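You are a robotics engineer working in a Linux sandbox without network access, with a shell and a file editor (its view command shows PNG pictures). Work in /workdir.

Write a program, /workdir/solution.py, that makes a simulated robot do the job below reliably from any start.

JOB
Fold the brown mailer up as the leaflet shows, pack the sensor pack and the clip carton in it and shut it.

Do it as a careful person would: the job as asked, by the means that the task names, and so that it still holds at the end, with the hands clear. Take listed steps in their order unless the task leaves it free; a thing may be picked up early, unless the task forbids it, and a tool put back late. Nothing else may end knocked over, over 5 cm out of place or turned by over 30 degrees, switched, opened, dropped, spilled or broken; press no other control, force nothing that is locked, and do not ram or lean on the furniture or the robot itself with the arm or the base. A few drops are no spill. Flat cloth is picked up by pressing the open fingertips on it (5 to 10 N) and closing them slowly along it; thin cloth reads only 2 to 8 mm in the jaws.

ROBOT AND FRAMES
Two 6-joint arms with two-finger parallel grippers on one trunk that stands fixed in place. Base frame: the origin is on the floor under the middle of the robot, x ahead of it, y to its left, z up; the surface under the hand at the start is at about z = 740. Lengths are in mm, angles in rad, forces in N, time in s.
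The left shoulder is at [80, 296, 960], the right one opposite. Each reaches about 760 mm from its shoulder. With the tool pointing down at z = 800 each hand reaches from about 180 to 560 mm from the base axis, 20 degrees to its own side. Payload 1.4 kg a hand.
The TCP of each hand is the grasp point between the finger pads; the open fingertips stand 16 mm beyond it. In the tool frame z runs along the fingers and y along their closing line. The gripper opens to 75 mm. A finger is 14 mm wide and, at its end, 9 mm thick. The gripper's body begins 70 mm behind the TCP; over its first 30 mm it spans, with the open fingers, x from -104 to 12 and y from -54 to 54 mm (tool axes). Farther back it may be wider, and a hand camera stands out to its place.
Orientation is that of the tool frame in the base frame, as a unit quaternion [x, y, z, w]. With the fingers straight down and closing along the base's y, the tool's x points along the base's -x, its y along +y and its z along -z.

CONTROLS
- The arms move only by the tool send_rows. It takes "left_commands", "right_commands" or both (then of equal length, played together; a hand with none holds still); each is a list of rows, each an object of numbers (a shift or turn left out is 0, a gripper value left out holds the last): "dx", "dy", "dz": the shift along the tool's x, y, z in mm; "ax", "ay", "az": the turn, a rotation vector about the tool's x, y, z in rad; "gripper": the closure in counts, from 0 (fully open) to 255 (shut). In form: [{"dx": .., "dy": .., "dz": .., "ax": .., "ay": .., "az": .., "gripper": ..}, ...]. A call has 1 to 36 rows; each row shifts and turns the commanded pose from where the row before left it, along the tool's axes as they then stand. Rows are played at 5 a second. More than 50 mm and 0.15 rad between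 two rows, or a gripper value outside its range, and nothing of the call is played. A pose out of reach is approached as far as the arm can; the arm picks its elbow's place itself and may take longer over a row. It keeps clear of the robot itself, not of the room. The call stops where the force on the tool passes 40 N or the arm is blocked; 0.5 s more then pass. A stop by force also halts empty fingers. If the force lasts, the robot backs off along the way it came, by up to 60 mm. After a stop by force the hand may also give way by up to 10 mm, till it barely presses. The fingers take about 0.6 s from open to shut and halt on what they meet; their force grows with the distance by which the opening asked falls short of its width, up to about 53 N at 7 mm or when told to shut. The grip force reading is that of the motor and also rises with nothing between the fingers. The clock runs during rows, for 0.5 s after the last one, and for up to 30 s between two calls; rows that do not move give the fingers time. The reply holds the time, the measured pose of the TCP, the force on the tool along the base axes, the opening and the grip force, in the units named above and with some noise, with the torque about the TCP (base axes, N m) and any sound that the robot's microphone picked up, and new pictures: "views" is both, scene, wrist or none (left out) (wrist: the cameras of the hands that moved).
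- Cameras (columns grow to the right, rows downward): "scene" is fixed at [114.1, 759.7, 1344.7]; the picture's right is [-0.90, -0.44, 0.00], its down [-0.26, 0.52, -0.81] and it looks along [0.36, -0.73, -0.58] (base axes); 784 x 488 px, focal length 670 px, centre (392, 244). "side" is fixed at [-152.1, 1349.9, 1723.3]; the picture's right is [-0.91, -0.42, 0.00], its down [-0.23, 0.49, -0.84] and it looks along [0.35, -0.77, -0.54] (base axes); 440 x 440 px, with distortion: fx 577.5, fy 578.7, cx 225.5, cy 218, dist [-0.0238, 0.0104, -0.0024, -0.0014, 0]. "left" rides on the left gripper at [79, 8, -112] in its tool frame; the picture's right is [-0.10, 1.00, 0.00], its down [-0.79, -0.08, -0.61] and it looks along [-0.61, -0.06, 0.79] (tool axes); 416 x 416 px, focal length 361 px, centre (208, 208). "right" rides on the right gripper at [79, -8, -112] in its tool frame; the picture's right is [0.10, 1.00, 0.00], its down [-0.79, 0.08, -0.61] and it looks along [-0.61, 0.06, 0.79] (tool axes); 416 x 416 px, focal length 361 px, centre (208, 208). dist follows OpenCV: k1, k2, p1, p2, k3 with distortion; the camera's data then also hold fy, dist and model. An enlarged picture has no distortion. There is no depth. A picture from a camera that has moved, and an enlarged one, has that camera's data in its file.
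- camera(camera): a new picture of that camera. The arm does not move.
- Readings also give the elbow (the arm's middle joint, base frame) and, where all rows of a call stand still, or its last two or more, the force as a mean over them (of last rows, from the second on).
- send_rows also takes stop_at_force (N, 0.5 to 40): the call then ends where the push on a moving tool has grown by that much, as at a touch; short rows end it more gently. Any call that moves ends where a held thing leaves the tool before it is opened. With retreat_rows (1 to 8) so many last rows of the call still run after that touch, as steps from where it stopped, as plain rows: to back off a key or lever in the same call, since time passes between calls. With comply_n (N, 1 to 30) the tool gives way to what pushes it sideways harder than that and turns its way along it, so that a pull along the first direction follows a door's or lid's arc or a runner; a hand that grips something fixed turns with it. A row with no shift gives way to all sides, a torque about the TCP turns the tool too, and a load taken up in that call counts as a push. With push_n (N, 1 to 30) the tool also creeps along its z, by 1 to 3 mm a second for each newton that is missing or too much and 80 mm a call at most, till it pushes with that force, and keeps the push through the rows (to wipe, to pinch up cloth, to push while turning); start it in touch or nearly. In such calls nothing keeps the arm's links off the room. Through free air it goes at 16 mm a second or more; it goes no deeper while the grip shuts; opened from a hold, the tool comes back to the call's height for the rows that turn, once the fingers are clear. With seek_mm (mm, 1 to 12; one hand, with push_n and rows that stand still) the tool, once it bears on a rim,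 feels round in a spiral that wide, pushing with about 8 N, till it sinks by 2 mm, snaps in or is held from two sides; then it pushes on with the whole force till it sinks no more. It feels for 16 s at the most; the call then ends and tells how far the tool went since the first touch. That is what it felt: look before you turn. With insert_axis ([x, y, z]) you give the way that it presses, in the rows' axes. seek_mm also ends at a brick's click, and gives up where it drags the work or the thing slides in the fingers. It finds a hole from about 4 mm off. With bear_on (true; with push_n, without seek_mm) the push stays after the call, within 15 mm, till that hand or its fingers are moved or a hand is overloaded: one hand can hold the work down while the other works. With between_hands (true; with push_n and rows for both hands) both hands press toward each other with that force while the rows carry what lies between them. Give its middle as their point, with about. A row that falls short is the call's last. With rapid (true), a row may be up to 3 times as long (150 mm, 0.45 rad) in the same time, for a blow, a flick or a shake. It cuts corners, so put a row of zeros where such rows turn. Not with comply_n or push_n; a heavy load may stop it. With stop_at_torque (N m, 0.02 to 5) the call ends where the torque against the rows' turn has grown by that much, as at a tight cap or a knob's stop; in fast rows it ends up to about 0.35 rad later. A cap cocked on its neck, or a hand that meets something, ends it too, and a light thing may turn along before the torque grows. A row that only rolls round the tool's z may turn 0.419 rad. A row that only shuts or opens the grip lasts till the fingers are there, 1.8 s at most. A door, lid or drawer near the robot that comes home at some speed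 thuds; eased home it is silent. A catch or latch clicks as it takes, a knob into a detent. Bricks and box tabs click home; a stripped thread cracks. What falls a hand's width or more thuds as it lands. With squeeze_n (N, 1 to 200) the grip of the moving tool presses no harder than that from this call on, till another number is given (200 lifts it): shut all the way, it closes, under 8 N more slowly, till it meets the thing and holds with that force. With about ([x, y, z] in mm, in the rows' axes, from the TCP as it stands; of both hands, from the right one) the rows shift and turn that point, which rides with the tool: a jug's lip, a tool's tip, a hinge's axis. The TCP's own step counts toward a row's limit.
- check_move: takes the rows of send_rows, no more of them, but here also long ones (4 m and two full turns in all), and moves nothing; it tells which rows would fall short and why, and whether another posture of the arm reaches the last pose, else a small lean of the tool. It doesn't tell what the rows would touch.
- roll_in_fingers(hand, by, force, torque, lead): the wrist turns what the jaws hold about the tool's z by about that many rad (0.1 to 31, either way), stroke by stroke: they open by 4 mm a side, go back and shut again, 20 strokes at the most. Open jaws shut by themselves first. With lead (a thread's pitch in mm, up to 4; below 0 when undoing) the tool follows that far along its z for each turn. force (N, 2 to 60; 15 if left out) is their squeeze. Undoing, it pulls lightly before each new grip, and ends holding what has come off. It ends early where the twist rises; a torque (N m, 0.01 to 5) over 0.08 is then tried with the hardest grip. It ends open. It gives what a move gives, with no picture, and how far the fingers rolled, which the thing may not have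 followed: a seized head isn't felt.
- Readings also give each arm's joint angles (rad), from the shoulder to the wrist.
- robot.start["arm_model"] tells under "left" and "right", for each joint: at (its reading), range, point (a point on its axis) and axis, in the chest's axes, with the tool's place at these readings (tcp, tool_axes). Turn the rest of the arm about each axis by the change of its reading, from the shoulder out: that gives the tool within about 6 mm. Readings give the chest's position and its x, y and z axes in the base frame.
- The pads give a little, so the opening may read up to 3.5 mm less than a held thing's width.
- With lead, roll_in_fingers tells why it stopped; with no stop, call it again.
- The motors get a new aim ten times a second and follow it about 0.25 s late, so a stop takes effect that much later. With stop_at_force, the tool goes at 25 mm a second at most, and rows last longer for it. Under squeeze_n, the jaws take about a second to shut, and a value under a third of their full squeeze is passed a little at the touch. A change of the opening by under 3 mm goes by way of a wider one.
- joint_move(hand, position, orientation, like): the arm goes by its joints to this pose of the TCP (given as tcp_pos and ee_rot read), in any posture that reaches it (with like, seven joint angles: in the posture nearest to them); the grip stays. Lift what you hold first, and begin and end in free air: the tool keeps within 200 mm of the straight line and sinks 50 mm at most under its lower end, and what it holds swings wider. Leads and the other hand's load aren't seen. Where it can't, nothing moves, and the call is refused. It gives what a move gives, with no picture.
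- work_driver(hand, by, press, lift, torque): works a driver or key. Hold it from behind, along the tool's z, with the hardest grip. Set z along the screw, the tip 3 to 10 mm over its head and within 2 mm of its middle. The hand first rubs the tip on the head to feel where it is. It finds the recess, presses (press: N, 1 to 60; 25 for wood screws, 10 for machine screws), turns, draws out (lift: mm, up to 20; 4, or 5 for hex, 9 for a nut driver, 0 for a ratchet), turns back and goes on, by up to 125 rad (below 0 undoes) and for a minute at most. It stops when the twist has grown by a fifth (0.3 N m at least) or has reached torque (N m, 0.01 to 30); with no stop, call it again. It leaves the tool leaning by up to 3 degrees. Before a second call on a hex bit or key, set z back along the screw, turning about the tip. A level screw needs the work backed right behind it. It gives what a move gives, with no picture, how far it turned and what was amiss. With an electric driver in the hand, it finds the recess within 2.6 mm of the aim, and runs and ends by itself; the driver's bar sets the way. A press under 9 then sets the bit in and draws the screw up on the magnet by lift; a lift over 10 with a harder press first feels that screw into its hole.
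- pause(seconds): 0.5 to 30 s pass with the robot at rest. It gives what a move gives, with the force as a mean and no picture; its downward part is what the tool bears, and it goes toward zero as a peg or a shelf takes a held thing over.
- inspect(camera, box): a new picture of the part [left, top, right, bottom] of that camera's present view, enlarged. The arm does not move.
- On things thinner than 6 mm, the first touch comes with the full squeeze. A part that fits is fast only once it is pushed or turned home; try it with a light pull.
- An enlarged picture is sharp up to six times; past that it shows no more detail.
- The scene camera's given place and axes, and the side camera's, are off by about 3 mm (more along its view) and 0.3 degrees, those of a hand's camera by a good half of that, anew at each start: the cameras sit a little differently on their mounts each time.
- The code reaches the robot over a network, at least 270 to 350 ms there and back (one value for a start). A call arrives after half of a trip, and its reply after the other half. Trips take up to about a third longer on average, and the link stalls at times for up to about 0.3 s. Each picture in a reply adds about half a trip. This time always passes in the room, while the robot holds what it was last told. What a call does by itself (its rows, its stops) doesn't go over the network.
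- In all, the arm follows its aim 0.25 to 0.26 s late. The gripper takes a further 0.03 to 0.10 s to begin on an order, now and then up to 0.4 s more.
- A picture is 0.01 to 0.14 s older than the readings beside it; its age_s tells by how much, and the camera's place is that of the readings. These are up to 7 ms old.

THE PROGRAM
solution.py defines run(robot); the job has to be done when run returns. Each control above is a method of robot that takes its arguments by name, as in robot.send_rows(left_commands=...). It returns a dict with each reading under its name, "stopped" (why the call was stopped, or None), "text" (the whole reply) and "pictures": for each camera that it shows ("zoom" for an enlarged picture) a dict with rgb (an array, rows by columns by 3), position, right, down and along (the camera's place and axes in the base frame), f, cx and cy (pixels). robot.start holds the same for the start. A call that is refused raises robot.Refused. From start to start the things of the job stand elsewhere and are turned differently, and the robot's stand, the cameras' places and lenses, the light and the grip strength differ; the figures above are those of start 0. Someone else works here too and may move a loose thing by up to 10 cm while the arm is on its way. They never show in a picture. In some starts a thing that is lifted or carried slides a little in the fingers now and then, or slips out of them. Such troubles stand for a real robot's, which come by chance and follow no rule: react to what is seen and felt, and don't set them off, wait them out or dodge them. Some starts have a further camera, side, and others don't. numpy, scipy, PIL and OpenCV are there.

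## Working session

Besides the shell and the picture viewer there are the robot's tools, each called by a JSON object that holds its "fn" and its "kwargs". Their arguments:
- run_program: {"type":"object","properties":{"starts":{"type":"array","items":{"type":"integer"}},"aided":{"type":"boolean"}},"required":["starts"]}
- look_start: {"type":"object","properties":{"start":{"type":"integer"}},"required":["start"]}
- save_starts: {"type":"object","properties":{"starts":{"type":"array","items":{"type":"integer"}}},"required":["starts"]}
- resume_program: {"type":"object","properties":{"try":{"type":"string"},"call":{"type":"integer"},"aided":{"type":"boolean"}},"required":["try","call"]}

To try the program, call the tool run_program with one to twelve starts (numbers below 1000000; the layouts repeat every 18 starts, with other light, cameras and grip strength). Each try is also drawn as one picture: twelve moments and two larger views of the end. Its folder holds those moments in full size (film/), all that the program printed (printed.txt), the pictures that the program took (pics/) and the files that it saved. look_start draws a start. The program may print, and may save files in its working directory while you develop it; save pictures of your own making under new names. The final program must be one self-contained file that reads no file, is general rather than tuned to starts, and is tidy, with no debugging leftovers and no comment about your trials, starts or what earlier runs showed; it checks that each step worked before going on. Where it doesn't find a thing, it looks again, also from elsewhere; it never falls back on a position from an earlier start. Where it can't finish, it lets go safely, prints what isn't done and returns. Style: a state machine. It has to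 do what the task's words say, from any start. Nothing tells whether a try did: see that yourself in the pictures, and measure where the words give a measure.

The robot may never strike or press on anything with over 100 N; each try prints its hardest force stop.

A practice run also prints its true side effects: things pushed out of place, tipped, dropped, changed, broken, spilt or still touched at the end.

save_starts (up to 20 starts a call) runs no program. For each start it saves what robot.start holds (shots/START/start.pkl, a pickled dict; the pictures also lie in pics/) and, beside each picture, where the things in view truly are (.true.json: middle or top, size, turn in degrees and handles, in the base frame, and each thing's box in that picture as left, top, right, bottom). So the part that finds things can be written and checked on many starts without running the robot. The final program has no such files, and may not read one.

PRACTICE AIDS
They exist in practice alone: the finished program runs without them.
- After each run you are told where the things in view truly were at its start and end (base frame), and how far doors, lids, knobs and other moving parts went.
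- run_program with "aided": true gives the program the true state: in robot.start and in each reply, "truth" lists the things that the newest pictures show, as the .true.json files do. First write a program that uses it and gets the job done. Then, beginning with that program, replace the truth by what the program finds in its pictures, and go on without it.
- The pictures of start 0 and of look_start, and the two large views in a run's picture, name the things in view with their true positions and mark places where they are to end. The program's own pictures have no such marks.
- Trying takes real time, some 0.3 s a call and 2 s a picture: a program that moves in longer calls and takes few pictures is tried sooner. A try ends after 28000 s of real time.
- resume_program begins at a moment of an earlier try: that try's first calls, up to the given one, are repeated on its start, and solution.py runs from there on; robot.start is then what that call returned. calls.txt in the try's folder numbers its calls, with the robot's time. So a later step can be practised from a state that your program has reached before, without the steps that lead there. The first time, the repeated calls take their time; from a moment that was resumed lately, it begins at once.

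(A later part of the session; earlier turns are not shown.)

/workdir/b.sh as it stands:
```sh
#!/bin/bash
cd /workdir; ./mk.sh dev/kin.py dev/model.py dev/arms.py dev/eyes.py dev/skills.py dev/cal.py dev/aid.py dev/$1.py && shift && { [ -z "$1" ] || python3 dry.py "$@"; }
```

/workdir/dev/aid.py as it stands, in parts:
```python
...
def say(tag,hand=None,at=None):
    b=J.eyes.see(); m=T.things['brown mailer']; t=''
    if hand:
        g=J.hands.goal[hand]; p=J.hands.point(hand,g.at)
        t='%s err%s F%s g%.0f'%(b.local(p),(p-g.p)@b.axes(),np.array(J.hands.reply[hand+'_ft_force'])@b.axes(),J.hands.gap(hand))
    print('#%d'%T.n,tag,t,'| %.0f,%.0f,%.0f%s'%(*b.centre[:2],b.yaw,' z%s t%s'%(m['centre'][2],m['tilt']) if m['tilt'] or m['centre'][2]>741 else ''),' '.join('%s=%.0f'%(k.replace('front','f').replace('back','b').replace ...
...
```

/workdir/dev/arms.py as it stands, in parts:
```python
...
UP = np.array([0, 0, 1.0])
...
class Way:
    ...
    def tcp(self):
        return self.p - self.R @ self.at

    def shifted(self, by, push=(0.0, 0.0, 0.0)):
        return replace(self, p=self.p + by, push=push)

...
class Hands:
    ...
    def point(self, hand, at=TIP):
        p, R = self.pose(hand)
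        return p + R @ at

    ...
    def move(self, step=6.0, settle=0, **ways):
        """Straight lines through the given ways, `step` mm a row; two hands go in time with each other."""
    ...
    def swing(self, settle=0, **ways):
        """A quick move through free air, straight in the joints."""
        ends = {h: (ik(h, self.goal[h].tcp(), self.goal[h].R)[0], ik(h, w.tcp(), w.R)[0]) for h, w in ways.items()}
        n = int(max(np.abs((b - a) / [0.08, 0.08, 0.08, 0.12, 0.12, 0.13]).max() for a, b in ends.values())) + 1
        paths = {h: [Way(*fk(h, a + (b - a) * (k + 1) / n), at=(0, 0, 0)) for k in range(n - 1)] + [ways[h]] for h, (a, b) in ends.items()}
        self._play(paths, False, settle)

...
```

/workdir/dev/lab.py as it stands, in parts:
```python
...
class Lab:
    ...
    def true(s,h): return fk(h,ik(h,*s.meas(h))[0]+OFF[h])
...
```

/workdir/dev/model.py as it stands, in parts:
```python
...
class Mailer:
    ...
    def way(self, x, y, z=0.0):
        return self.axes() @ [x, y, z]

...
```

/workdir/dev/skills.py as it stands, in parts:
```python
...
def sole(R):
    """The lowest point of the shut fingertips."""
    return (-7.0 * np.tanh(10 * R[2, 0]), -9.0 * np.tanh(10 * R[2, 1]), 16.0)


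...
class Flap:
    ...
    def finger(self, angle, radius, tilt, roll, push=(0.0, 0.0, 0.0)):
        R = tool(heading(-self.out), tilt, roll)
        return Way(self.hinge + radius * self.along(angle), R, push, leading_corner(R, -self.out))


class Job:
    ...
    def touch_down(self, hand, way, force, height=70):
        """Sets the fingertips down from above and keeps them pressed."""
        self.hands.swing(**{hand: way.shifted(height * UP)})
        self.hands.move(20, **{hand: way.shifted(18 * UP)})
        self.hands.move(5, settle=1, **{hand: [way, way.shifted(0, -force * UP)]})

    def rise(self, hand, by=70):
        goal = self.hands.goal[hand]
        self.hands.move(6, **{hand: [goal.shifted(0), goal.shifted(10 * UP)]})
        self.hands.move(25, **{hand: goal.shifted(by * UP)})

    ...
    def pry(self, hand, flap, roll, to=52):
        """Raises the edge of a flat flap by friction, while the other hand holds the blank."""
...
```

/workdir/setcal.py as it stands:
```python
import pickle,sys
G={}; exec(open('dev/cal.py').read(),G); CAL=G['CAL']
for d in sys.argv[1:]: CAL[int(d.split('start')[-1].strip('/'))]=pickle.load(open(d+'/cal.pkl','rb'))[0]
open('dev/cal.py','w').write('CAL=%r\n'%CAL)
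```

```bash
cd /workdir && cat dev/kin.py dev/model.py
```

```text
import cv2
import numpy as np
from functools import lru_cache
from itertools import product
from scipy.spatial.distance import cdist
from scipy.spatial.transform import Rotation
SIDE = {'left': 1.0, 'right': -1.0}
Q_LO = np.array([-2.583, -1.536, 0.035, -1.536, 0.035, -2.059])
Q_HI = np.array([3.019, 2.059, 3.054, 1.536, 3.107, 2.059])
Q_REF = np.array([0, 0, np.pi / 2, np.pi / 2, np.pi / 2, 0])
LINK_MASS = np.array([0, 1.47, 0.98, 0.47, 0.4, 0.7])
DOWN = np.diag([-1.0, 1.0, -1.0])
def unit(v):
    v = np.asarray(v, float)
    return v / np.linalg.norm(v)
def rot(v):
    return cv2.Rodrigues(np.array(v, float))[0]
def rotvec(R):
    return Rotation.from_matrix(R).as_rotvec()
def rot_z(a):
    c, s = np.cos(a), np.sin(a)
    return np.array([[c, -s, 0], [s, c, 0], [0, 0, 1.0]])
def chain(hand, q):
    s = SIDE[hand]
    pts = np.array([[60, 0, 919.1], [80, 0, 960], [80, 0, 1224], [325, 0, 1284], [325, 0, 1210], [325, 0, 1174.7], [281, 0, 1043.7]], float)
    pts[:, 1] = 300 * s
    axes = np.array([[0, 0, -s], [0, 1, 0], [0, 1, 0], [0, 1, 0], [s, 0, 0], [0, 0, s]], float)
    R = DOWN.copy()
    for j in range(6):
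        turn = rot(axes[j] * (q[j] - Q_REF[j]))
        pts[j + 1:] = (pts[j + 1:] - pts[j]) @ turn.T + pts[j]
        axes[j + 1:] = axes[j + 1:] @ turn.T
        R = turn @ R
    return pts, axes, R
def fk(hand, q):
    pts, _, R = chain(hand, q)
    return pts[6], R
def ik(hand, p, R):
    """Joint angles for a tool pose and how far inside the joints' ranges they lie (rad; below 0: out of reach)."""
    s = SIDE[hand]
    w = p - R @ [44.0, 0, 166.3] - [60, 300 * s, 960]
    yaw = np.arctan2(w[1], w[0])
    T = rot_z(-yaw) @ R
    z = T[:, 2]
    pitch = np.arctan2(-z[0], -z[2])
    lean = np.arcsin(np.clip(z[1], -1, 1))
    rest = (rot([0, pitch, 0]) @ rot([lean, 0, 0])).T @ T @ DOWN.T
    roll = np.arctan2(rest[1, 0], rest[0, 0])
    r = np.hypot(w[0], w[1]) - 20 + 74 * np.sin(pitch)
    h = w[2] + 74 * np.cos(pitch)
    a, b, d = 264.0, np.hypot(245, 60), np.hypot(r, h)
    bend = np.arccos(np.clip((d * d - a * a - b * b) / (2 * a * b), -1, 1))
    q2 = np.arctan2(r, h) - np.arctan2(b * np.sin(bend), a + b * np.cos(bend))
    q3 = bend + np.arctan2(60, 245)
    q = np.array([-s * yaw, q2, q3, pitch + np.pi - q2 - q3, np.pi / 2 + s * lean, s * roll])
    return q, min((q - Q_LO).min(), (Q_HI - q).min(), (a + b - d) / 100)
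def tool(azimuth, tilt=0.0, roll=0.0):
    """Fingers down, leaning by tilt so that they point toward azimuth; roll is about the vertical before the lean (degrees)."""
    az, t, r = np.radians([azimuth, tilt, roll])
    return rot_z(az) @ rot([0, -t, 0]) @ rot_z(r) @ DOWN
@lru_cache
def tool_balls(opening):
    half = opening / 2
    parts = [((0, y, 8), (-4, y + 10 * np.sign(y), -55), 7.5) for y in (-half - 3, half + 3)]
    parts += [((-8, y, 0), (-90, y + 8 * np.sign(y), -58), 8) for y in (-half - 4, half + 4)]
    parts += [((x, -max(32, half + 3), -78), (x, max(32, half + 3), -78), 15) for x in (-6, -48, -88)]
    parts += [((-44, 0, -100), (-44, 0, -175), 31), ((-85, 0, -95), (-85, 0, -100), 15), ((0, 0, -120), (82, 0, -118), 12), ((82, 0, -116), (84, 0, -118), 19)]
    return np.vstack([np.linspace(a, b, 7) for a, b, _ in parts]), np.repeat([r for _, _, r in parts], 7)
def arm_balls(hand, p, R, opening=0.0):
    """The gripper and the arm behind it as balls: centres and radii."""
    pts, axes, _ = chain(hand, ik(hand, p, R)[0])
    out = axes[4] * SIDE[hand]
    links = [np.linspace(a, b, 7) for a, b in ((pts[4] + 35 * out, pts[4] + 62 * out), (pts[3], pts[4]), (pts[2], pts[3]))]
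    C, r = tool_balls(opening)
    return np.vstack([p + C @ R.T] + links), np.r_[r, np.repeat([45, 50, 45], 7)]
def ball_gap(a, b):
    return (cdist(a[0], b[0]) - a[1][:, None] - b[1]).min()
def arm_gap(left, right):
    return ball_gap(arm_balls('left', *left), arm_balls('right', *right))
def weight_torque(hand, q):
    pts, axes, R = chain(hand, q)
    centres = np.vstack([pts[0], (pts[1:4] + pts[2:5]) / 2, pts[5], pts[6] + R @ [-40, 0, -90]])
    arms = np.cumsum((LINK_MASS[:, None] * centres)[::-1], 0)[::-1] - np.cumsum(LINK_MASS[::-1])[::-1, None] * pts[:6]
    return (axes * np.cross(arms / 1000, [0, 0, -9.81])).sum(1)
def base_pose(hand, error):
    """The turn and shift by which an arm's foot stands off its nominal place."""
    foot, turn = np.array([60, 300 * SIDE[hand], 919.0]), rot(error[9:])
    return turn, foot + error[6:9] - turn @ foot
def true_fk(hand, q, error):
    (p, R), (turn, shift) = fk(hand, q + error[:6]), base_pose(hand, error)
    return shift + turn @ p, turn @ R
def true_ik(hand, p, R, error):
    turn, shift = base_pose(hand, error)
    return ik(hand, turn.T @ (p - shift), turn.T @ R)[0] - error[:6]
import cv2
TABLE_Z = 740.0
CARD = 1.7
def _panels():
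    arc = [(10 * np.cos(a), -111.3 + 10 * np.sin(a)) for a in np.linspace(0, np.pi, 6)]
    corner = [(51.5 + 22 * np.cos(a), 246.3 + 22 * np.sin(a)) for a in np.linspace(0, np.pi / 2, 5)]
    out = {
        'base': (None, None, None, [(85.7, -53.5), (85.7, 53.5), (-85.7, 53.5), (-85.7, -53.5)]),
        'front': ('base', (0, -53.5), (-1, 0), [(83.3, -111.3), (83.3, -53.5), (-83.3, -53.5), (-83.3, -111.3)] + arc[::-1]),
        'back': ('base', (0, 53.5), (1, 0), [(83.3, 53.5), (83.3, 111.4), (-83.3, 111.4), (-83.3, 53.5)]),
        'lid': ('back', (0, 111.4), (1, 0), [(77.6, 111.4), (77.6, 216.2), (-77.6, 216.2), (-77.6, 111.4)]),
        'tuck': ('lid', (0, 216.2), (1, 0), [(73.5, 216.2)] + corner + [(-x, y) for x, y in corner[::-1]] + [(-73.5, 216.2)]),
    }
    ear = [(83.3, 55.5), (129.5, 55.5), (133, 59.5), (133, 93.5), (108.5, 107.5), (83.3, 109.5)]
    for tag, s in (('R', 1), ('L', -1)):
        side = {
            'front_ear': ('front', 83.3, [(x, -y) for x, y in ear[::-1]]),
            'back_ear': ('back', 83.3, ear),
            'outer': ('base', 85.7, [(85.7, -54.3), (143.8, -54.3), (143.8, 54.3), (85.7, 54.3)]),
            'top': ('outer' + tag, 143.8, [(143.8, -51.3), (148.8, -51.1), (148.8, 51.1), (143.8, 51.3)]),
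            'inner': ('top' + tag, 148.8, [(148.8, -51.1), (205, -48.5), (205, 48.5), (148.8, 51.1)]),
            'wing': ('lid', 77.6, [(77.6, 113), (88, 115), (103, 125), (116, 140.5), (127.3, 158), (127.3, 194), (77.6, 211)]),
        }
        for name, (parent, x, outline) in side.items():
            out[name + tag] = (parent, (s * x, 0), (0, -s), [(s * u, v) for u, v in outline][::s])
    return {k: (p, h and np.array([*h, 1.0]), a and np.array([*a, 0.0]), np.array(o, float)) for k, (p, h, a, o) in out.items()}
PANELS = _panels()
SLOTS = [np.array([(x - 1.6, y - 11.2), (x - 1.6, y + 11.2), (x + 1.6, y + 11.2), (x + 1.6, y - 11.2)]) for x in (-80.8, 80.8) for y in (-27.8, 27.8)]
def inside(poly, pts):
    a, b = poly, np.roll(poly, -1, 0)
    x, y = pts[..., 0, None], pts[..., 1, None]
    cross = ((a[:, 1] > y) != (b[:, 1] > y)) & (x < (b[:, 0] - a[:, 0]) * (y - a[:, 1]) / (b[:, 1] - a[:, 1] + 1e-12) + a[:, 0])
    return cross.sum(-1) % 2 == 1
def rim(poly, gap):
    pts, normals = [], []
    for a, b in zip(poly, np.roll(poly, -1, 0)):
        n = max(1, int(round(np.linalg.norm(b - a) / gap)))
        t = unit(b - a)
        pts += [a + (b - a) * (i + 0.5) / n for i in range(n)]
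        normals += [(t[1], -t[0])] * n
    return np.array(pts), np.array(normals)
def flat_rim(gap=5.0):
    P, N = [], []
    for name, (_, _, _, poly) in PANELS.items():
        p, n = rim(poly, gap)
        free = ~np.any([inside(o[3], p + 4 * n) for o in PANELS.values()], 0)
        P.append(p[free]); N.append(n[free])
    return np.vstack(P), np.vstack(N)
def project(pic, P, pose=None):
    c, R = pose if pose is not None else cam_pose(pic)
    d = (P - c) @ R
    z = np.maximum(d[..., 2], 1.0)
    return np.stack([pic['cx'] + pic['f'] * d[..., 0] / z, pic['cy'] + pic['f'] * d[..., 1] / z], -1)
def cam_pose(pic):
    R = np.array([pic['right'], pic['down'], pic['along']], float).T
    return np.array(pic['position'], float), Rotation.from_matrix(R).as_matrix()
def warmth(rgb):
    f = cv2.GaussianBlur(rgb.astype(np.float32), (0, 0), 0.7)
    return (f[..., 0] - f[..., 2]) / (f[..., 0] + f[..., 2] + 30)
def sample(img, uv):
    uv = (uv - 0.5).astype(np.float32)
    flat = uv.reshape(-1, uv.shape[-2], 2) if uv.ndim > 2 else uv[None]
    return cv2.remap(img, flat[..., 0], flat[..., 1], cv2.INTER_LINEAR, borderValue=np.nan).reshape(uv.shape[:-1] + img.shape[2:])


def heading(v):
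    return np.degrees(np.arctan2(v[1], v[0]))


def wrap(degrees):
    return (degrees + 180) % 360 - 180


class Mailer:
    """Where the mailer lies and how far each panel is folded (degrees)."""

    def __init__(self, centre=(0, 0), yaw=0.0):
        self.centre, self.yaw = np.array([centre[0], centre[1], TABLE_Z]), yaw
        self.angle = {name: 0.0 for name in PANELS}

    def axes(self):
        return rot_z(np.radians(self.yaw))

    def at(self, x, y, z=0.0):
        return self.centre + self.axes() @ [x, y, z]

    def way(self, x, y, z=0.0):
        return self.axes() @ [x, y, z]

    def local(self, p):
        return (p - self.centre) @ self.axes()

    def frames(self):
        """For each panel, the turn and shift that take its flat outline to its place in the room."""
        out = {'base': (self.axes(), self.centre)}
        for name, (parent, hinge, axis, _) in PANELS.items():
            if parent:
                R, t = out[parent]
                turn = rot(axis * np.radians(self.angle[name]))
                out[name] = R @ turn, t + R @ (hinge - turn @ hinge)
        return out

    def on(self, name, x, y, z=1.0):
        R, t = self.frames()[name]
        return t + R @ [x, y, z]

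    def folded(self, **angles):
        other = Mailer(self.centre, self.yaw)
        other.angle = {**self.angle, **angles}
        return other

    def cloud(self, skip=()):
        """Points all over the raised parts of the card."""
        pts = np.vstack([t + PANEL_POINTS[name] @ R.T for name, (R, t) in self.frames().items() if name not in skip])
        return pts[pts[:, 2] > TABLE_Z + 4]


def panel_points(outline, gap=10.0):
    grid = np.stack(np.meshgrid(*[np.arange(a + gap / 2, b, gap) for a, b in zip(outline.min(0), outline.max(0))]), -1).reshape(-1, 2)
    pts = np.vstack([rim(outline, 0.7 * gap)[0], grid[inside(outline, grid)]])
    return np.c_[pts, np.ones(len(pts))]


PANEL_POINTS = {name: panel_points(panel[3]) for name, panel in PANELS.items()}
RIMS = {name: [np.c_[part, np.full(len(part), z)] for part, z in zip(rim(panel[3], 3.5), (1.0, 0.0))] for name, panel in PANELS.items()}
RIM_PANEL = np.concatenate([[name] * len(pts) for name, (pts, _) in RIMS.items()])
```

```bash
cd /workdir && cat dev/arms.py dev/skills.py
```

```text
from dataclasses import dataclass, replace
STIFFNESS = np.array([80, 80, 80, 10, 10, 10.0])
FRICTION_LAG = np.radians([0.15, 0.45, 0.4, 0.25, 0.14, 0.16])
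FLEX = 0.1
TIP = (0.0, 0.0, 16.0)
UP = np.array([0, 0, 1.0])
OTHER = {'left': 'right', 'right': 'left'}
ROW_KEYS = ('dx', 'dy', 'dz', 'ax', 'ay', 'az')


class Snag(Exception):
    """A step did not go as planned."""


@dataclass
class Way:
    """The tool's point `at` lies at `p` and pushes with `push`."""
    p: np.ndarray
    R: np.ndarray
    push: np.ndarray = (0.0, 0.0, 0.0)
    at: np.ndarray = TIP

    def tcp(self):
        return self.p - self.R @ self.at

    def shifted(self, by, push=(0.0, 0.0, 0.0)):
        return replace(self, p=self.p + by, push=push)

    def toward(self, other, u):
        start = self.tcp() + self.R @ other.at
        R = self.R @ rot(u * rotvec(self.R.T @ other.R))
        return Way(start + u * (other.p - start), R, (1 - u) * np.array(self.push) + u * np.array(other.push), other.at)


def rest_way(hand):
    return Way(np.array([300, 340 * SIDE[hand], 930.0]), DOWN)


class Hands:
    """Moves the tools in true coordinates, allowing for joint offsets, softness and friction."""

    def __init__(self, robot):
        self.robot, self.reply = robot, robot.start
        self.offset = {h: np.zeros(12) for h in SIDE}
        self.command, self.goal, self.lag = {}, {}, {}
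        for hand in SIDE:
            self.resync(hand)

    def reading(self, hand):
        return np.array(self.reply[hand + '_tcp_pos'], float), Rotation.from_quat(self.reply[hand + '_ee_rot']).as_matrix()

    def joints(self, hand):
        """The joint angles with their flex under weight and load, but without their offsets."""
        q = ik(hand, *self.reading(hand))[0]
        return q + FLEX * (weight_torque(hand, q) / STIFFNESS + q - ik(hand, *self.command[hand])[0])

    def pose(self, hand):
        return true_fk(hand, self.joints(hand), self.offset[hand])

    def point(self, hand, at=TIP):
        p, R = self.pose(hand)
        return p + R @ at

    def gap(self, hand):
        return self.reply[hand + '_finger_gap']

    def resync(self, hand):
        self.command[hand] = self.reading(hand)
        self.goal[hand] = Way(self.point(hand), self.pose(hand)[1])
        self.lag[hand] = np.zeros(6)

    def _aim(self, hand, way, slow):
        before, q = (true_ik(hand, w.tcp(), w.R, self.offset[hand]) for w in (self.goal[hand], way))
        self.lag[hand] = np.clip(self.lag[hand] + 2 * (q - before), -FRICTION_LAG, FRICTION_LAG)
        self.goal[hand] = way
        pts, axes, _ = chain(hand, q)
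        torque = np.cross(axes, pts[6] + way.R @ way.at - pts[:6]) @ way.push / 1000
        give = ((1 + FLEX) * torque - FLEX * weight_torque(hand, q)) / STIFFNESS
        return fk(hand, q + slow * self.lag[hand] + give)

    def _play(self, paths, slow, settle=0, **options):
        rows = {h: [] for h in paths}
        for ways in zip(*paths.values()):
            steps = {}
            for hand, way in zip(paths, ways):
                (p0, R0), (p1, R1) = self.command[hand], self._aim(hand, way, slow)
                steps[hand] = R0.T @ (p1 - p0), rotvec(R0.T @ R1)
                self.command[hand] = p1, R1
            n = max(int(max(np.linalg.norm(d) / 49, np.linalg.norm(a) / 0.149)) + 1 for d, a in steps.values())
            for hand, (d, a) in steps.items():
                rows[hand] += [dict(zip(ROW_KEYS, np.r_[rot(a * i / n).T @ d / n, a / n].tolist())) for i in range(n)]
        self._send({h: r + [{'dx': 0.0}] * settle for h, r in rows.items()}, **options)

    def _send(self, rows, **options):
        for i in range(0, max(map(len, rows.values())), 36):
            self.reply = self.robot.send_rows(**{h + '_commands': r[i:i + 36] for h, r in rows.items()}, **options)
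            if self.reply['stopped'] or 'out of reach' in self.reply['text']:
                for hand in rows:
                    self.resync(hand)
                raise Snag('the arm was stopped: %s' % (self.reply['stopped'] or 'a pose was out of reach'))

    def move(self, step=6.0, settle=0, **ways):
        """Straight lines through the given ways, `step` mm a row; two hands go in time with each other."""
        ways = {h: w if isinstance(w, list) else [w] for h, w in ways.items()}
        paths, last = {h: [] for h in ways}, {h: self.goal[h] for h in ways}
        for i in range(max(map(len, ways.values()))):
            nxt = {h: w[min(i, len(w) - 1)] for h, w in ways.items()}
            need = [[np.linalg.norm(w.p - last[h].toward(w, 0).p) / step, np.linalg.norm(rotvec(last[h].R.T @ w.R)) / min(0.12, step / 80),
                     np.linalg.norm(np.subtract(w.push, last[h].push)) / 2.5] for h, w in nxt.items()]
            n = max(1, int(np.ceil(np.max(need) - 0.01)))
            for hand, way in nxt.items():
                paths[hand] += [last[hand].toward(way, (k + 1) / n) for k in range(n)]
            last = nxt
        self._play(paths, step <= 15, settle)

    def swing(self, settle=0, **ways):
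        """A quick move through free air, straight in the joints."""
        ends = {h: (ik(h, self.goal[h].tcp(), self.goal[h].R)[0], ik(h, w.tcp(), w.R)[0]) for h, w in ways.items()}
        n = int(max(np.abs((b - a) / [0.08, 0.08, 0.08, 0.12, 0.12, 0.13]).max() for a, b in ends.values())) + 1
        paths = {h: [Way(*fk(h, a + (b - a) * (k + 1) / n), at=(0, 0, 0)) for k in range(n - 1)] + [ways[h]] for h, (a, b) in ends.items()}
        self._play(paths, False, settle)

    def recalibrate(self, hand, offset):
        self.offset[hand] = offset
        self.goal[hand] = Way(self.point(hand), self.pose(hand)[1])

    def picture(self, *hands):
        self._send({h: [{'dx': 0.0}] * 2 for h in hands}, views='wrist')
        return self.reply['pictures']

    def grip(self, squeeze=200, **openings):
        rows = {h: [{'gripper': float(np.clip(255 * (1 - w / 75), 0, 255))}] for h, w in openings.items()}
        self._send(rows, squeeze_n=squeeze)


PLATFORM = (165.0, 865.0)
LEAFLET_X = 585.0


def room(hand, way, opening=0.0, card=None, other=()):
    """How much room (mm) a pose leaves to the joints' ends, the robot, the table, the card and the other arm."""
    margin = 250 * ik(hand, way.tcp(), way.R)[1]
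    if margin < 0:
        return margin - 100
    C, r = arm_balls(hand, way.tcp(), way.R, opening)
    clear = np.linalg.norm(C - way.tcp() - way.R @ TIP, axis=1) > 42 + opening / 5
    gaps = [margin, (np.hypot(np.maximum(C[:, 0] - PLATFORM[0], 0), np.maximum(C[:, 2] - PLATFORM[1], 0)) - r).min(),
            2 * (C[:, 2] - r - TABLE_Z)[clear].min(), (LEAFLET_X + 0.3 * (C[:, 2] - TABLE_Z) - C[:, 0] - r).min() + 10]
    if card is not None and len(card):
        gaps.append(1.5 * (cdist(C[clear], card).min(1) - r[clear]).min())
    return min(gaps + [ball_gap((C, r), balls) - 5 for balls in other])


def best(options, score):
    """The option with the highest score, and that score."""
    return max(((option, score(option)) for option in options), key=lambda pair: pair[1])


def leading_corner(R, direction):
    """The corner of the shut fingertips that leads when they move in this direction."""
    return (0.0, 9.0 * np.sign(R[:, 1] @ direction), 16.0)


def sole(R):
    """The lowest point of the shut fingertips."""
    return (-7.0 * np.tanh(10 * R[2, 0]), -9.0 * np.tanh(10 * R[2, 1]), 16.0)


@dataclass
class Flap:
    """A panel on a level hinge: a point on the hinge, the way that it points when flat, and its length."""
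    hinge: np.ndarray
    out: np.ndarray
    length: float

    def along(self, angle):
        return np.cos(np.radians(angle)) * self.out + np.sin(np.radians(angle)) * UP

    def finger(self, angle, radius, tilt, roll, push=(0.0, 0.0, 0.0)):
        R = tool(heading(-self.out), tilt, roll)
        return Way(self.hinge + radius * self.along(angle), R, push, leading_corner(R, -self.out))


class Job:
    def __init__(self, hands, eyes):
        self.hands, self.eyes = hands, eyes

    def rest(self, *hands):
        self.hands.swing(**{h: rest_way(h) for h in hands or SIDE})

    def survey(self):
        """Finds the flat blank, and with it the arms' offsets."""
        hands, eyes = self.hands, self.eyes
        hands.grip(left=0, right=0)
        views = []
        for hand, s in SIDE.items():
            hands.swing(**{hand: looking_at(np.array([420, 50 + 30 * s, TABLE_Z]), tool(-45 * s, 0, 0), 400), OTHER[hand]: rest_way(OTHER[hand])})
            views += eyes.hand_views(hand)
        self.rest()
        views += eyes.fixed_views()
        box, score = eyes.search_blank(views)
        quality = eyes.align(views, box, (45, 35, 25, 16, 10, 6, 4), calibrate=True)
        print('first', box.centre, box.yaw, score, quality)
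        for hand in SIDE:
            for way in calibration_ways(hand, box):
                hands.swing(settle=1, **{hand: way})
                views += eyes.hand_views(hand)
            self.rest(hand)
        quality = eyes.align(views, box, (16, 10, 6, 4, 3, 3), calibrate=True)
        print('then', box.centre, box.yaw, quality)
        eyes.box = box
        return views

    def touch_down(self, hand, way, force, height=70):
        """Sets the fingertips down from above and keeps them pressed."""
        self.hands.swing(**{hand: way.shifted(height * UP)})
        self.hands.move(20, **{hand: way.shifted(18 * UP)})
        self.hands.move(5, settle=1, **{hand: [way, way.shifted(0, -force * UP)]})

    def rise(self, hand, by=70):
        goal = self.hands.goal[hand]
        self.hands.move(6, **{hand: [goal.shifted(0), goal.shifted(10 * UP)]})
        self.hands.move(25, **{hand: goal.shifted(by * UP)})

    def holding_way(self, hand, points, work, card=None):
        """The roomiest way to press on one of these points while the other hand goes through `work`."""
        other = [arm_balls(OTHER[hand], w.tcp(), w.R) for w in work]
        turns = [tool(azimuth, tilt, roll) for azimuth in range(-150, 151, 25) for tilt in (15, 30, 45) for roll in (-90, -45, 45, 90)]
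        return best((Way(p, R, at=sole(R)) for p in points for R in turns), lambda w: min(40, room(hand, w, 0, card, other)) + 10 * -w.R[2, 2])

    def pry(self, hand, flap, roll, to=52):
        """Raises the edge of a flat flap by friction, while the other hand holds the blank."""
        def at(angle, radius, down=0.0, inward=0.0):
            return flap.finger(angle, radius, -8, roll, -down * UP - inward * flap.out)
        self.touch_down(hand, at(0, flap.length + 14), 2.5, 50)
        self.hands.move(3, settle=1, **{hand: [at(0, flap.length, 2.5, 2), at(0, flap.length, 2.5, 5)]})
        say('edge', hand)
        self.hands.move(3, **{hand: [at(0, flap.length, 0, 3.5)] + [at(a, flap.length, 0, 3) for a in np.linspace(0, to, 7)[1:]]})
        say('pried', hand)
        self.hands.move(10, **{hand: self.hands.goal[hand].shifted(50 * flap.out)})
```

```bash
cd /workdir && cat dev/eyes.py dev/aid.py dev/cal.py dev/x1.py dev/x2.py dry.py
```

```text
LENS = np.array([79.0, 0.0, -112.0])
GAZE = unit([-0.5, 0.0, 0.86])
NUDGE_SIGMA = np.r_[[1.0] * 3, [np.radians(0.2)] * 3]
ARM_SIGMA = np.r_[np.radians([0.6, 1.2, 0.8, 3, 2, 3]), 15, 6, 4, np.radians([0.5, 1.0, 0.01])]
MOUNT_SIGMA = np.r_[[2.0] * 3, [np.radians(0.2)] * 3]
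STAND_SIGMA = np.r_[[4.0] * 3, [np.radians(0.35)] * 3]


def nudged(pose, by):
    c, R = pose
    return c + R @ by[:3], R @ rot(by[3:])


class View:
    """A picture, and where its camera stood."""

    def __init__(self, name, pic, hands):
        self.name, self.rgb = name, np.asarray(pic['rgb'])
        self.f, self.centre = np.array([pic['f'], pic.get('fy', pic['f'])]), np.array([pic['cx'], pic['cy']])
        if pic.get('dist') is not None:
            K = np.array([[self.f[0], 0, self.centre[0]], [0, self.f[1], self.centre[1]], [0, 0, 1]])
            self.rgb = cv2.undistort(self.rgb, K, np.array(pic['dist'], float))
        self.warmth = warmth(self.rgb)
        self.given = self.pose = cam_pose(pic)
        self.nudge = np.zeros(6)
        if name in SIDE:
            p, R = hands.reading(name)
            self.q, self.given = hands.joints(name), (R.T @ (self.given[0] - p), R.T @ self.given[1])

    def place(self, offsets, mounts):
        c, R = nudged(self.given, mounts[self.name] + self.nudge)
        if self.name in SIDE:
            p, T = true_fk(self.name, self.q, offsets[self.name])
            c, R = p + T @ c, T @ R
        self.pose = c, R

    def project(self, P):
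        d = (P - self.pose[0]) @ self.pose[1]
        return self.centre + self.f * d[..., :2] / np.maximum(d[..., 2:], 1.0)

    def slope(self, P, n):
        """How far the picture of P moves along n, for each mm that P moves."""
        d = (P - self.pose[0]) @ self.pose[1]
        g = n * self.f / d[:, 2:]
        return np.c_[g, -(g * d[:, :2]).sum(1) / d[:, 2]] @ self.pose[1].T


def find_edges(warm, uv, normal, reach):
    """Along each normal, the nearest step from card to something cooler: its distance, and whether there is one."""
    t = np.arange(-reach - 3, reach + 3.01, 0.5)
    profile = sample(warm, uv[:, None] + t[None, :, None] * normal[:, None])
    t, step = t[6:-6], profile[:, 4:-8] - profile[:, 8:-4]
    step = np.where((profile[:, :-12] > 0.12) & (profile[:, 12:] < -0.02) & np.isfinite(step), step, 0) * (1 - 0.3 * (t / reach) ** 2)
    peak = step.max(1, keepdims=True)
    weight = np.where(np.abs(t - t[step.argmax(1), None]) <= 1.5, np.maximum(step - peak / 2, 0), 0)
    return (weight * t).sum(1) / (weight.sum(1) + 1e-9), peak[:, 0] > 0.08


def screws(P, g, points, axes):
    return np.einsum('nk,njk->nj', g, np.cross(axes, P[:, None] - points))


class Eyes:
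    def __init__(self, robot, hands):
        self.robot, self.hands = robot, hands
        self.mounts = {name: np.zeros(6) for name in ('left', 'right', 'scene', 'side')}
        self.fixed = [name for name in ('scene', 'side') if name in robot.start['pictures']]
        self.box = Mailer()

    def fixed_views(self):
        return [self.placed(name, self.robot.camera(camera=name)['pictures'][name]) for name in self.fixed]

    def hand_views(self, *hands):
        pictures = self.hands.picture(*hands)
        return [self.placed(h, pictures[h]) for h in hands]

    def placed(self, name, pic):
        view = View(name, pic, self.hands)
        view.place(self.hands.offset, self.mounts)
        return view

    def search_blank(self, views, cell=6.0):
        """The pose at which the flat blank's shape best fits the card seen on the table, and how well."""
        X, Y = np.meshgrid(np.arange(60, 800, cell), np.arange(-600, 600, cell), indexing='ij')
        warm = np.array([sample(v.warmth, v.project(np.stack([X, Y, 0 * X + TABLE_Z], -1))) for v in views])
        votes = (warm > 0.12).sum(0) - (warm < -0.04).sum(0)
        seen = np.clip(votes, -1, 1).astype(np.float32)
        found = []
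        for yaw in range(0, 360, 4):
            shape = np.zeros((111, 111), np.uint8)
            for *_, outline in PANELS.values():
                cv2.fillPoly(shape, [np.round(outline @ rot_z(np.radians(yaw))[:2, :2].T / cell + 55).astype(np.int32)[:, ::-1].copy()], 1)
            kernel = 2.0 * shape - cv2.dilate(shape, np.ones((13, 13), np.uint8))
            score = cv2.filter2D(seen, -1, kernel.astype(np.float32), borderType=cv2.BORDER_CONSTANT) / np.abs(kernel).sum()
            i = np.unravel_index(score.argmax(), score.shape)
            found.append((score[i], X[i], Y[i], yaw))
        score, x, y, yaw = max(found)
        return Mailer((x, y), yaw), score

    def outline(self, view, box):
        """Points of the card's outline in a view, and the outline's normals there."""
        frames, mask = box.frames(), np.zeros(view.warmth.shape, np.uint8)
        for name, (R, t) in frames.items():
            corners = view.project(t + np.c_[PANELS[name][3], np.ones(len(PANELS[name][3]))] @ R.T)
            cv2.fillPoly(mask, [np.round(16 * (corners - 0.5)).astype(np.int32)], 1, shift=4)
        P = np.vstack([t + RIMS[name][0] @ R.T for name, (R, t) in frames.items()])
        N = np.vstack([RIMS[name][1] @ R.T for name, (R, t) in frames.items()])
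        T = np.vstack([np.cross(UP, RIMS[name][1]) @ R.T for name, (R, t) in frames.items()])
        uv = view.project(P)
        n = (view.project(P + T) - uv)[:, ::-1] * [1, -1]
        n *= np.sign(((view.project(P + N) - uv) * n).sum(1, keepdims=True)) / (np.linalg.norm(n, axis=1, keepdims=True) + 1e-9)
        mask = mask.astype(np.float32)
        free = (sample(mask, uv + 3 * n) == 0) & (sample(mask, uv + 7 * n) == 0) & ((P - view.pose[0]) @ view.pose[1][:, 2] > 40)
        return P[free], uv[free], n[free], RIM_PANEL[free]

    def align(self, views, box, reaches, calibrate=False):
        """Moves the mailer's model, and with `calibrate` the arms' offsets and the cameras, till its outline fits the views."""
        offsets = dict(self.hands.offset)
        for reach in reaches:
            blocks = {'box': (np.zeros(3), np.array([100, 100, 1.0]))}
            blocks.update({i: (v.nudge, NUDGE_SIGMA * (1 if v.name in SIDE else 0.2)) for i, v in enumerate(views)})
            if calibrate:
                blocks.update({h + ' arm': (offsets[h], ARM_SIGMA) for h in SIDE})
                blocks.update({name: (m, MOUNT_SIGMA if name in SIDE else STAND_SIGMA) for name, m in self.mounts.items()})
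            ends = np.cumsum([len(value) for value, _ in blocks.values()])
            span = {key: slice(end - len(blocks[key][0]), end) for key, end in zip(blocks, ends)}
            rows, misses, tried = [], [], 0
            for i, view in enumerate(views):
                P, uv, n, _ = self.outline(view, box)
                if not len(P):
                    continue
                miss, hit = find_edges(view.warmth, uv, n, reach)
                tried += len(P)
                P, g = P[hit], view.slope(P[hit], n[hit])
                A = np.zeros((len(P), ends[-1]))
                A[:, span['box']] = np.c_[g[:, :2], screws(P, g, box.centre[None], UP[None])]
                A[:, span[i]] = -np.c_[g @ view.pose[1], screws(P, g, view.pose[0][None], view.pose[1].T)]
                if calibrate:
                    A[:, span[view.name]] = A[:, span[i]]
                    if view.name in SIDE:
                        pts, axes, _ = chain(view.name, view.q + offsets[view.name][:6])
                        pts += offsets[view.name][6:9]
                        A[:, span[view.name + ' arm']] = -np.c_[screws(P, g, pts[:6], axes), g, screws(P, g, pts[:1], np.eye(3))]
                rows.append(A)
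                misses.append(miss[hit])
            if sum(map(len, misses)) < 30:
                return 0.0
            A, miss = np.vstack(rows), np.concatenate(misses)
            value, sigma = (np.concatenate(part) for part in zip(*blocks.values()))
            x, scale = np.zeros(len(value)), max(0.6, reach / 6)
            for softness in (4, 2, 1, 1):
                w = 1 / (1 + ((A @ x - miss) / (scale * softness)) ** 2) / (1.5 * scale) ** 2
                x = np.linalg.solve((A.T * w) @ A + np.diag(sigma ** -2), (A.T * w) @ miss - value / sigma ** 2)
            box.centre = box.centre + np.r_[x[:2], 0]
            box.yaw = wrap(box.yaw + np.degrees(x[2]))
            if calibrate:
                offsets = {h: offsets[h] + x[span[h + ' arm']] for h in SIDE}
                self.mounts = {name: m + x[span[name]] for name, m in self.mounts.items()}
            for i, view in enumerate(views):
                view.nudge = view.nudge + x[span[i]]
                view.place(offsets, self.mounts)
        if calibrate:
            for hand in SIDE:
                self.hands.recalibrate(hand, offsets[hand])
        return (np.abs(A @ x - miss) < 1).sum() / tried


def looking_at(target, R, distance):
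    """The pose in which the hand's camera looks at `target` from this far."""
    return Way(target - distance * R @ GAZE, R, at=LENS)


def calibration_ways(hand, box, count=10):
    """Poses that show the blank to the hand's camera, as unlike each other as can be."""
    options = []
    for k, (azimuth, tilt, roll) in enumerate(product(range(-150, 151, 30), (5, 25, 45), range(-135, 181, 45))):
        R = tool(azimuth, tilt, roll)
        way = looking_at(box.at(0, 40), R, (230, 330)[k % 2])
        if (R @ GAZE)[2] < -0.55 and way.tcp()[2] > TABLE_Z + 85 and room(hand, way) > 35:
            options.append(way)
    q = np.array([ik(hand, w.tcp(), w.R)[0] for w in options])
    chosen = [int(np.linalg.norm(q - q.mean(0), axis=1).argmin())]
    while len(chosen) < min(count, len(options)):
        chosen.append(int(cdist(q, q[chosen]).min(1).argmax()))
    return [options[i] for i in sorted(chosen, key=lambda i: q[i, 5])]
import pickle
np.set_printoptions(precision=1, suppress=True, linewidth=200)
NAMES={'front wall':'front','back wall':'back','lid':'lid','tuck flap':'tuck'}
for t,n in (('L','left'),('R','right')):
    NAMES.update({n+' '+a:b+t for a,b in [('front ear','front_ear'),('back ear','back_ear'),('outer wall','outer'),('wall top','top'),('inner wall','inner'),('lid wing','wing')]})
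class Tap:
    """Logs every call and keeps the newest truth."""
    def __init__(s,robot): s.r=robot; s.start=robot.start; s.n=0; s.things={}; s.log=[]; s.note(robot.start,'start')
    def note(s,rep,name):
        for t in rep.get('truth') or []: s.things[t['name'].replace('brown mailer ','')]=t
        s.log.append({k:v for k,v in rep.items() if k!='pictures'}|{'call':name})
        for l in rep.get('text','').split('\n'):
            if any(w in l for w in ('click','thud','sound','crack','out of reach')): print('  >>',l[:200])
    def __getattr__(s,name):
        if name=='Refused': return s.r.Refused
        def call(**k):
            rep=getattr(s.r,name)(**k); s.n+=1; s.note(rep,name); return rep
        return call
class TruthEyes(Eyes):
    def __init__(s,tap,hands): super().__init__(tap,hands); s.tap=tap
    def see(s,*a,**k):
        m=s.tap.things['brown mailer']; b=s.box; b.centre=np.array([*m['centre'][:2],TABLE_Z]); b.yaw=float(m['yaw'])
        for n,t in s.tap.things.items():
            if n in NAMES: b.angle[NAMES[n]]=t['now']
        return b
def say(tag,hand=None,at=None):
    b=J.eyes.see(); m=T.things['brown mailer']; t=''
    if hand:
        g=J.hands.goal[hand]; p=J.hands.point(hand,g.at)
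        t='%s err%s F%s g%.0f'%(b.local(p),(p-g.p)@b.axes(),np.array(J.hands.reply[hand+'_ft_force'])@b.axes(),J.hands.gap(hand))
    print('#%d'%T.n,tag,t,'| %.0f,%.0f,%.0f%s'%(*b.centre[:2],b.yaw,' z%s t%s'%(m['centre'][2],m['tilt']) if m['tilt'] or m['centre'][2]>741 else ''),' '.join('%s=%.0f'%(k.replace('front','f').replace('back','b').replace('_ear','e').replace('outer','o').replace('inner','i').replace('top','t').replace('wing','w'),v) for k,v in b.angle.items() if abs(v)>1.5))
def zoom(P=(0,0,30),size=220,cam='scene'):
    global SC
    if cam not in SC: SC[cam]=(T.start.get('pictures') or {}).get(cam) or T.camera(camera=cam)['pictures'][cam]
    pic=SC[cam]; P=J.eyes.see().at(*P); h,w=pic['rgb'].shape[:2]
    u,v=project(pic,P); k=pic['f']/np.linalg.norm(P-pic['position'])*size/2
    T.inspect(camera=cam,box=[int(max(0,u-k*1.5)),int(max(0,v-k)),int(min(w,u+k*1.5)),int(min(h,v+k))])
SC={}
def run(robot):
    global J,T
    T=Tap(robot); H=Hands(T)
    if 'pictures' not in T.start or 'scene' not in T.start['pictures']: T.start['pictures']={'scene':None}
    J=Job(H,TruthEyes(T,H)); J.eyes.see()
    if START in CAL:
        for h in SIDE: H.offset[h]=np.array(CAL[START][0][h]); H.resync(h)
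        J.eyes.mounts={k:np.array(v) for k,v in CAL[START][1].items()}
    try: exp()
    except Snag as e: say('SNAG %s'%e)
    finally:
        if type(robot).__name__!='M': pickle.dump(T.log,open('log.pkl','wb'))
CAL={}
START=17
def exp():
    H=J.hands; H.grip(left=0,right=0); J.rest()
    b=J.eyes.see()
    f=Flap(b.at(-40,-53.5),b.way(0,-1),58)
    work=lambda roll:[f.finger(0,70,-8,roll),f.finger(52,58,-8,roll),f.finger(8,75,35,roll),f.finger(170,45,35,roll)]
    roll,sc=best((90,-90),lambda r:min(room('left',w) for w in work(r)))
    hold,sh=J.holding_way('right',[b.at(-40,y,2) for y in (35,45)],work(roll)); print(roll,sc,sh,hold.R[:,2])
    J.touch_down('right',hold,12); say('hold','right')
    J.pry('left',f,roll); say('rel')
    H.move(10,left=f.finger(25,95,35,roll)); H.move(5,left=f.finger(11,72,35,roll)); say('low','left')
    H.move(4,left=[f.finger(16,48,35,roll)]); say('under','left')
    H.move(4,left=[f.finger(a,42,35,roll) for a in (30,45,60,75,90)]); say('90','left'); zoom()
    for top in (120,150,178):
        H.move(5,settle=2,left=[f.finger(a,44,35,roll) for a in np.linspace(top-60,top,5)]); say(top,'left')
        if top==178: H.move(5,settle=2,left=H.goal['left'].shifted(8*UP,-5*UP)); say('press','left'); zoom()
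        H.move(8,settle=2,left=[f.finger(a,44,35,roll) for a in np.linspace(top,top/2-20,5)]); say('rel')
    H.move(15,left=f.finger(60,110,35,roll)); J.rise('right'); J.rest(); say('end'); zoom()
START=-1
def exp():
    views=J.survey()
    cal=({h:J.hands.offset[h].round(5).tolist() for h in SIDE},{k:v.round(5).tolist() for k,v in J.eyes.mounts.items()})
    print(*[J.hands.offset[h]*np.r_[[57.3]*6,1,1,1,[57.3]*3] for h in SIDE],'nudge',np.std([v.nudge for v in views],0)*[1,1,1,57,57,57])
    if type(T.r).__name__!='M': pickle.dump((cal,[vars(v) for v in views]),open('cal.pkl','wb'))
"""dry.py START | dry.py RUNDIR CALL : plays solution.py on a mock that keeps the truth frozen; reports reach and arm gap."""
import sys,pickle,json,glob,io,contextlib,os
import numpy as np
from scipy.spatial.transform import Rotation
np.set_printoptions(precision=0,suppress=True)
G={'__name__':'dataclasses'}; exec(open('solution.py').read(),G)
s=int(sys.argv[1].split('start')[-1]); st=pickle.load(open(f'shots/{s%18}/start.pkl','rb')); th={}
for f in glob.glob(f'shots/{s%18}/pics/*.true.json'):
    for t in json.load(open(f))['things']: th[t['name']]=t
if len(sys.argv)>2:
    for e in pickle.load(open(sys.argv[1]+'/log.pkl','rb'))[:int(sys.argv[2])+1]:
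        for t in e.get('truth') or []: th[t['name']]=t
        if 'left_tcp_pos' in e: st.update(e)
st['truth']=list(th.values()); st['text']=''; st['stopped']=None
class M:
    start=st; cur=dict(st); dry=1; n=0
    def send_rows(s,**k):
        s.cur=dict(s.cur); s.cur['pictures']=st['pictures']; tr={}; s.n+=1
        for h in ('left','right'):
            p=np.array(s.cur[h+'_tcp_pos']); R=Rotation.from_quat(s.cur[h+'_ee_rot']).as_matrix(); worst=(9,); tr[h]=[(p,R)]
            for r in k.get(h+'_commands',[]):
                p=p+R@[r.get(a,0) for a in('dx','dy','dz')]; R=R@G['rot']([r.get(a,0) for a in('ax','ay','az')])
                tr[h].append((p,R)); q,m=G['ik'](h,p,R)
                if m<worst[0]: worst=(round(m,2),p,np.degrees(q))
                C,r=G['arm_balls'](h,p,R); b=(np.hypot(np.maximum(C[:,0]-160,0),np.maximum(C[:,2]-860,0))-r).min()
                if b<10: worst=(-1,'body',round(b),p)
            if worst[0]<.03: print('!!path',s.n,h,*worst)
            s.cur[h+'_tcp_pos']=p; s.cur[h+'_ee_rot']=Rotation.from_matrix(R).as_quat()
        g=min(G['arm_gap'](tr['left'][min(i,len(tr['left'])-1)],tr['right'][min(i,len(tr['right'])-1)]) for i in range(max(map(len,tr.values()))))
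        if g<10: print('!!gap',s.n,round(g),s.cur['left_tcp_pos'],s.cur['right_tcp_pos'])
        return s.cur
    def inspect(s,camera,box=None): s.n+=1; return {'pictures':{**st['pictures'],'zoom':st['pictures']['scene']},'truth':st['truth']}
    def camera(s,camera): return s.inspect(camera)
    def pause(s,**k): s.n+=1; return s.cur
b=io.StringIO()
with contextlib.redirect_stdout(b): G['run'](M())
print('\n'.join(l for l in b.getvalue().split('\n') if '!!' in l or 'SNAG' in l)[:2000] or 'dry ok')
```

```bash
cd /workdir && python3 setcal.py runs/024_start17 runs/024_start5 && ls v pics | head -40; ls runs/024_start17 runs/024_start17/pics | head -50; cat runs/024_start17/printed.txt; python3 -c "
import json
print(json.dumps(json.load(open('shots/17/pics/000_scene.true.json')))[:3500])"
```

```text
pics:

v:
a.png
cal.pkl
guard_s.pkl
scenes0.png
scenes1.png
scenes2.png
runs/024_start17:
cal.pkl
calls.txt
film
film.png
log.pkl
pics
printed.txt
solution.py

runs/024_start17/pics:
000_left.json
000_left.png
000_right.json
000_right.png
000_scene.json
000_scene.png
000_side.json
000_side.png
003_left.json
003_left.png
006_right.json
006_right.png
009_scene.json
009_scene.png
010_side.json
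010_side.png
013_left.json
013_left.png
016_left.json
016_left.png
019_left.json
019_left.png
022_left.json
022_left.png
024_left.json
024_left.png
027_left.json
027_left.png
030_left.json
030_left.png
032_left.json
032_left.png
035_left.json
035_left.png
038_left.json
038_left.png
043_right.json
043_right.png
046_right.json
first [385.8  67.4 740. ] -148.5654899450859 0.8600199401794616 0.7105263157894737
then [385.4  67.8 740. ] -148.56402727107405 0.7004743303571429
[-0.1 -0.1  0.3  3.6 -0.8 -0.8 15.5  0.5 -4.2  0.3 -1.1  0. ] [-0.1 -0.8 -0.4  1.8  0.   2.6  4.4 -1.2 -3.5 -0.3 -0.3 -0. ] nudge [0.4 0.4 0.4 0.1 0.1 0.1]
{"time_s": 0.0, "things": [{"name": "brown mailer", "centre": [387.0, 68.0, 741.0], "size": [171.0, 107.0, 2.0], "yaw": -149.0, "tilt": 0, "foot_top_z": [740.0, 742.0], "box": [350, 229, 484, 316]}, {"name": "sensor pack", "centre": [382.0, 270.0, 748.0], "size": [105.0, 50.0, 17.0], "yaw": -12.0, "tilt": 0, "foot_top_z": [740.0, 757.0], "box": [336, 182, 403, 211]}, {"name": "brown mailer inside", "top": [389.0, 65.0, 742.0], "size": [132.0, 81.0], "yaw": -149.0}, {"name": "clip carton", "centre": [284.0, -147.0, 748.0], "size": [75.0, 46.0, 17.0], "yaw": -23.0, "tilt": 0, "foot_top_z": [740.0, 757.0], "box": [372, 370, 441, 413]}, {"name": "brown mailer front wall", "centre": [344.0, 138.0, 741.0], "moves": "turns", "axis": [0.85, 0.52, 0.0], "pivot": [359.0, 114.0, 741.0], "now": 0.0, "shut_open": [90.0, 0.0], "box": [320, 217, 423, 283]}, {"name": "brown mailer right inner wall", "centre": [236.0, -24.0, 741.0], "handles": [[218.0, -35.0, 741.0]], "moves": "turns", "axis": [-0.52, 0.85, 0.0], "pivot": [260.0, -9.0, 741.0], "now": 0.0, "shut_open": [90.0, 0.0], "box": [291, 308, 381, 367]}, {"name": "brown mailer right wall top", "centre": [262.0, -8.0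, 741.0], "moves": "turns", "axis": [-0.52, 0.85, 0.0], "pivot": [264.0, -7.0, 741.0], "now": 0.0, "shut_open": [90.0, 0.0], "box": [320, 306, 383, 341]}, {"name": "brown mailer right front ear", "centre": [254.0, 82.0, 741.0], "handles": [[240.0, 69.0, 741.0]], "moves": "turns", "axis": [-0.52, 0.85, 0.0], "pivot": [273.0, 96.0, 741.0], "now": -0.0, "shut_open": [90.0, 0.0], "box": [305, 267, 350, 300]}, {"name": "brown mailer right back ear", "centre": [338.0, -56.0, 741.0], "handles": [[321.0, -63.0, 741.0]], "moves": "turns", "axis": [-0.52, 0.85, 0.0], "pivot": [359.0, -46.0, 741.0], "now": 0.0, "shut_open": [90.0, 0.0], "box": [394, 315, 450, 350]}, {"name": "brown mailer right outer wall", "centre": [289.0, 8.0, 741.0], "moves": "turns", "axis": [-0.52, 0.85, 0.0], "pivot": [314.0, 24.0, 741.0], "now": -0.0, "shut_open": [90.0, 0.0], "box": [320, 284, 413, 341]}, {"name": "brown mailer left front ear", "centre": [436.0, 193.0, 741.0], "handles": [[454.0, 199.0, 741.0]], "moves": "turns", "axis": [0.52, -0.85, 0.0], "pivot": [415.0, 182.0, 741.0], "now": -0.0, "shut_open": [90.0, 0.0], "box": [394, 208, 439, 229]}, {"name": "brown mailer right lid wing", "centre": [389.0, -125.0, 741.0], "handles": [[377.0, -144.0, 741.0]], "moves": "turns", "axis": [-0.52, 0.85, 0.0], "pivot": [406.0, -111.0, 741.0], "now": 0.0, "shut_open": [90.0, 0.0], "box": [451, 332, 524, 385]}, {"name": "brown mailer back wall", "centre": [430.0, -2.0, 741.0], "moves": "turns", "axis": [-0.85, -0.52, 0.0], "pivot": [415.0, 23.0, 741.0], "now": -0.0, "shut_open": [90.0, 0.0], "box": [414, 255, 518, 334]}, {"name": "brown mailer left outer wall", "centre": [485.0, 128.0, 741.0], "moves": "turns", "axis": [0.52, -0.85, 0.0], "pivot": [460.0, 113.0, 741.0], "now": -0.0, "shut_open": [90.0, 0.0],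 "box": [424, 213, 504, 254]}, {"name": "brown mailer lid", "centre": [472.0, -72.0, 741.0], "moves": "turns", "axis": [-0.85, -0.52, 0.0], "pivot": [445.0, -27.0, 741.0], "now": -0.0, "shut_open": [90.0, 0.0], "box": [454, 272, 585, 369]}, {"name": "brown mailer left wall top", "centre": [512.0, 144.0, 741.0], "moves": "turns", "axis": [0.52, -0.85, 0.0], "pivot": [510.0, 143.0, 741.0], "now": 0.0, "shut_open": [90.0, 0.0], "box": [447, 212, 504, 236]}]}
```

View /workdir/start0/pics/000_scene.png

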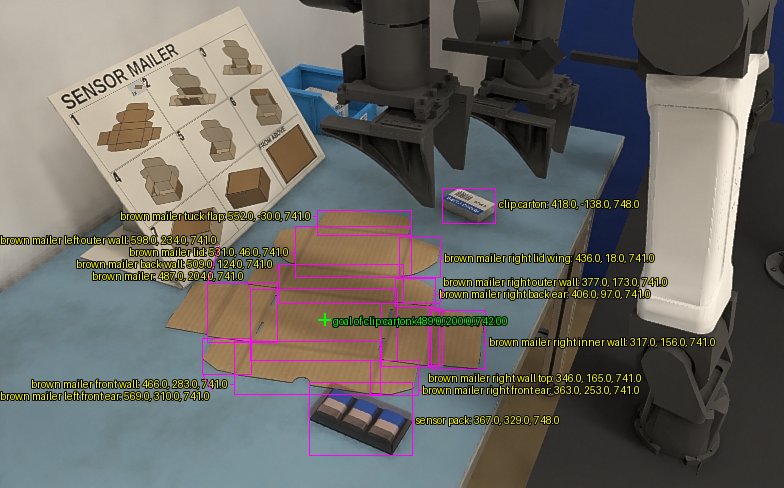

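```bash
cd /workdir && python3 - <<'E'
s=open('dev/skills.py').read()
a=s.index("    def touch_down(self"); b=s.index("    def rise(self")
s=s[:a]+'''    def touch_down(self, hand, way, force, height=70):
        """Sets the fingertips down from above and keeps them pressed; tells how much higher than expected they met something."""
        self.hands.swing(**{hand: way.shifted(height * UP)})
        self.hands.move(20, **{hand: way.shifted(18 * UP)})
        self.hands.move(5, settle=1, **{hand: [way, way.shifted(0, -force * UP)]})
        return self.hands.point(hand, sole(way.R))[2] - (way.tcp() + way.R @ sole(way.R))[2]

'''+s[b:]
a=s.index("    def pry(self")
s=s[:a]+'''    def pry(self, hand, flap, roll, to=52, tilt=-8):
        """Raises the edge of a flat flap by friction, while the other hand holds the blank."""
        def at(angle, radius, down=0.0, inward=0.0):
            return flap.finger(angle, radius, tilt, roll, -down * UP - inward * flap.out)
        level = self.touch_down(hand, at(0, flap.length + 12), 3, 50)
        flap = replace(flap, hinge=flap.hinge + level * UP)
        say('down %.1f' % level, hand)
        self.hands.move(3, settle=1, **{hand: [at(0, flap.length, 3, 1), at(0, flap.length, 3, 5)]})
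        say('edge', hand)
        self.hands.move(3, **{hand: [at(0, flap.length, 0, 3.5)] + [at(a, flap.length, 0, 3) for a in np.linspace(0, to, 7)[1:]]})
        say('pried', hand)
        self.hands.move(10, **{hand: self.hands.goal[hand].shifted(50 * flap.out)})
        return flap
'''
open('dev/skills.py','w').write(s)
s=open('dev/x1.py').read().replace("J.pry('left',f,roll)","f=J.pry('left',f,roll)")
open('dev/x1.py','w').write(s)
E
./b.sh x1 17
```

```text
dry ok
```

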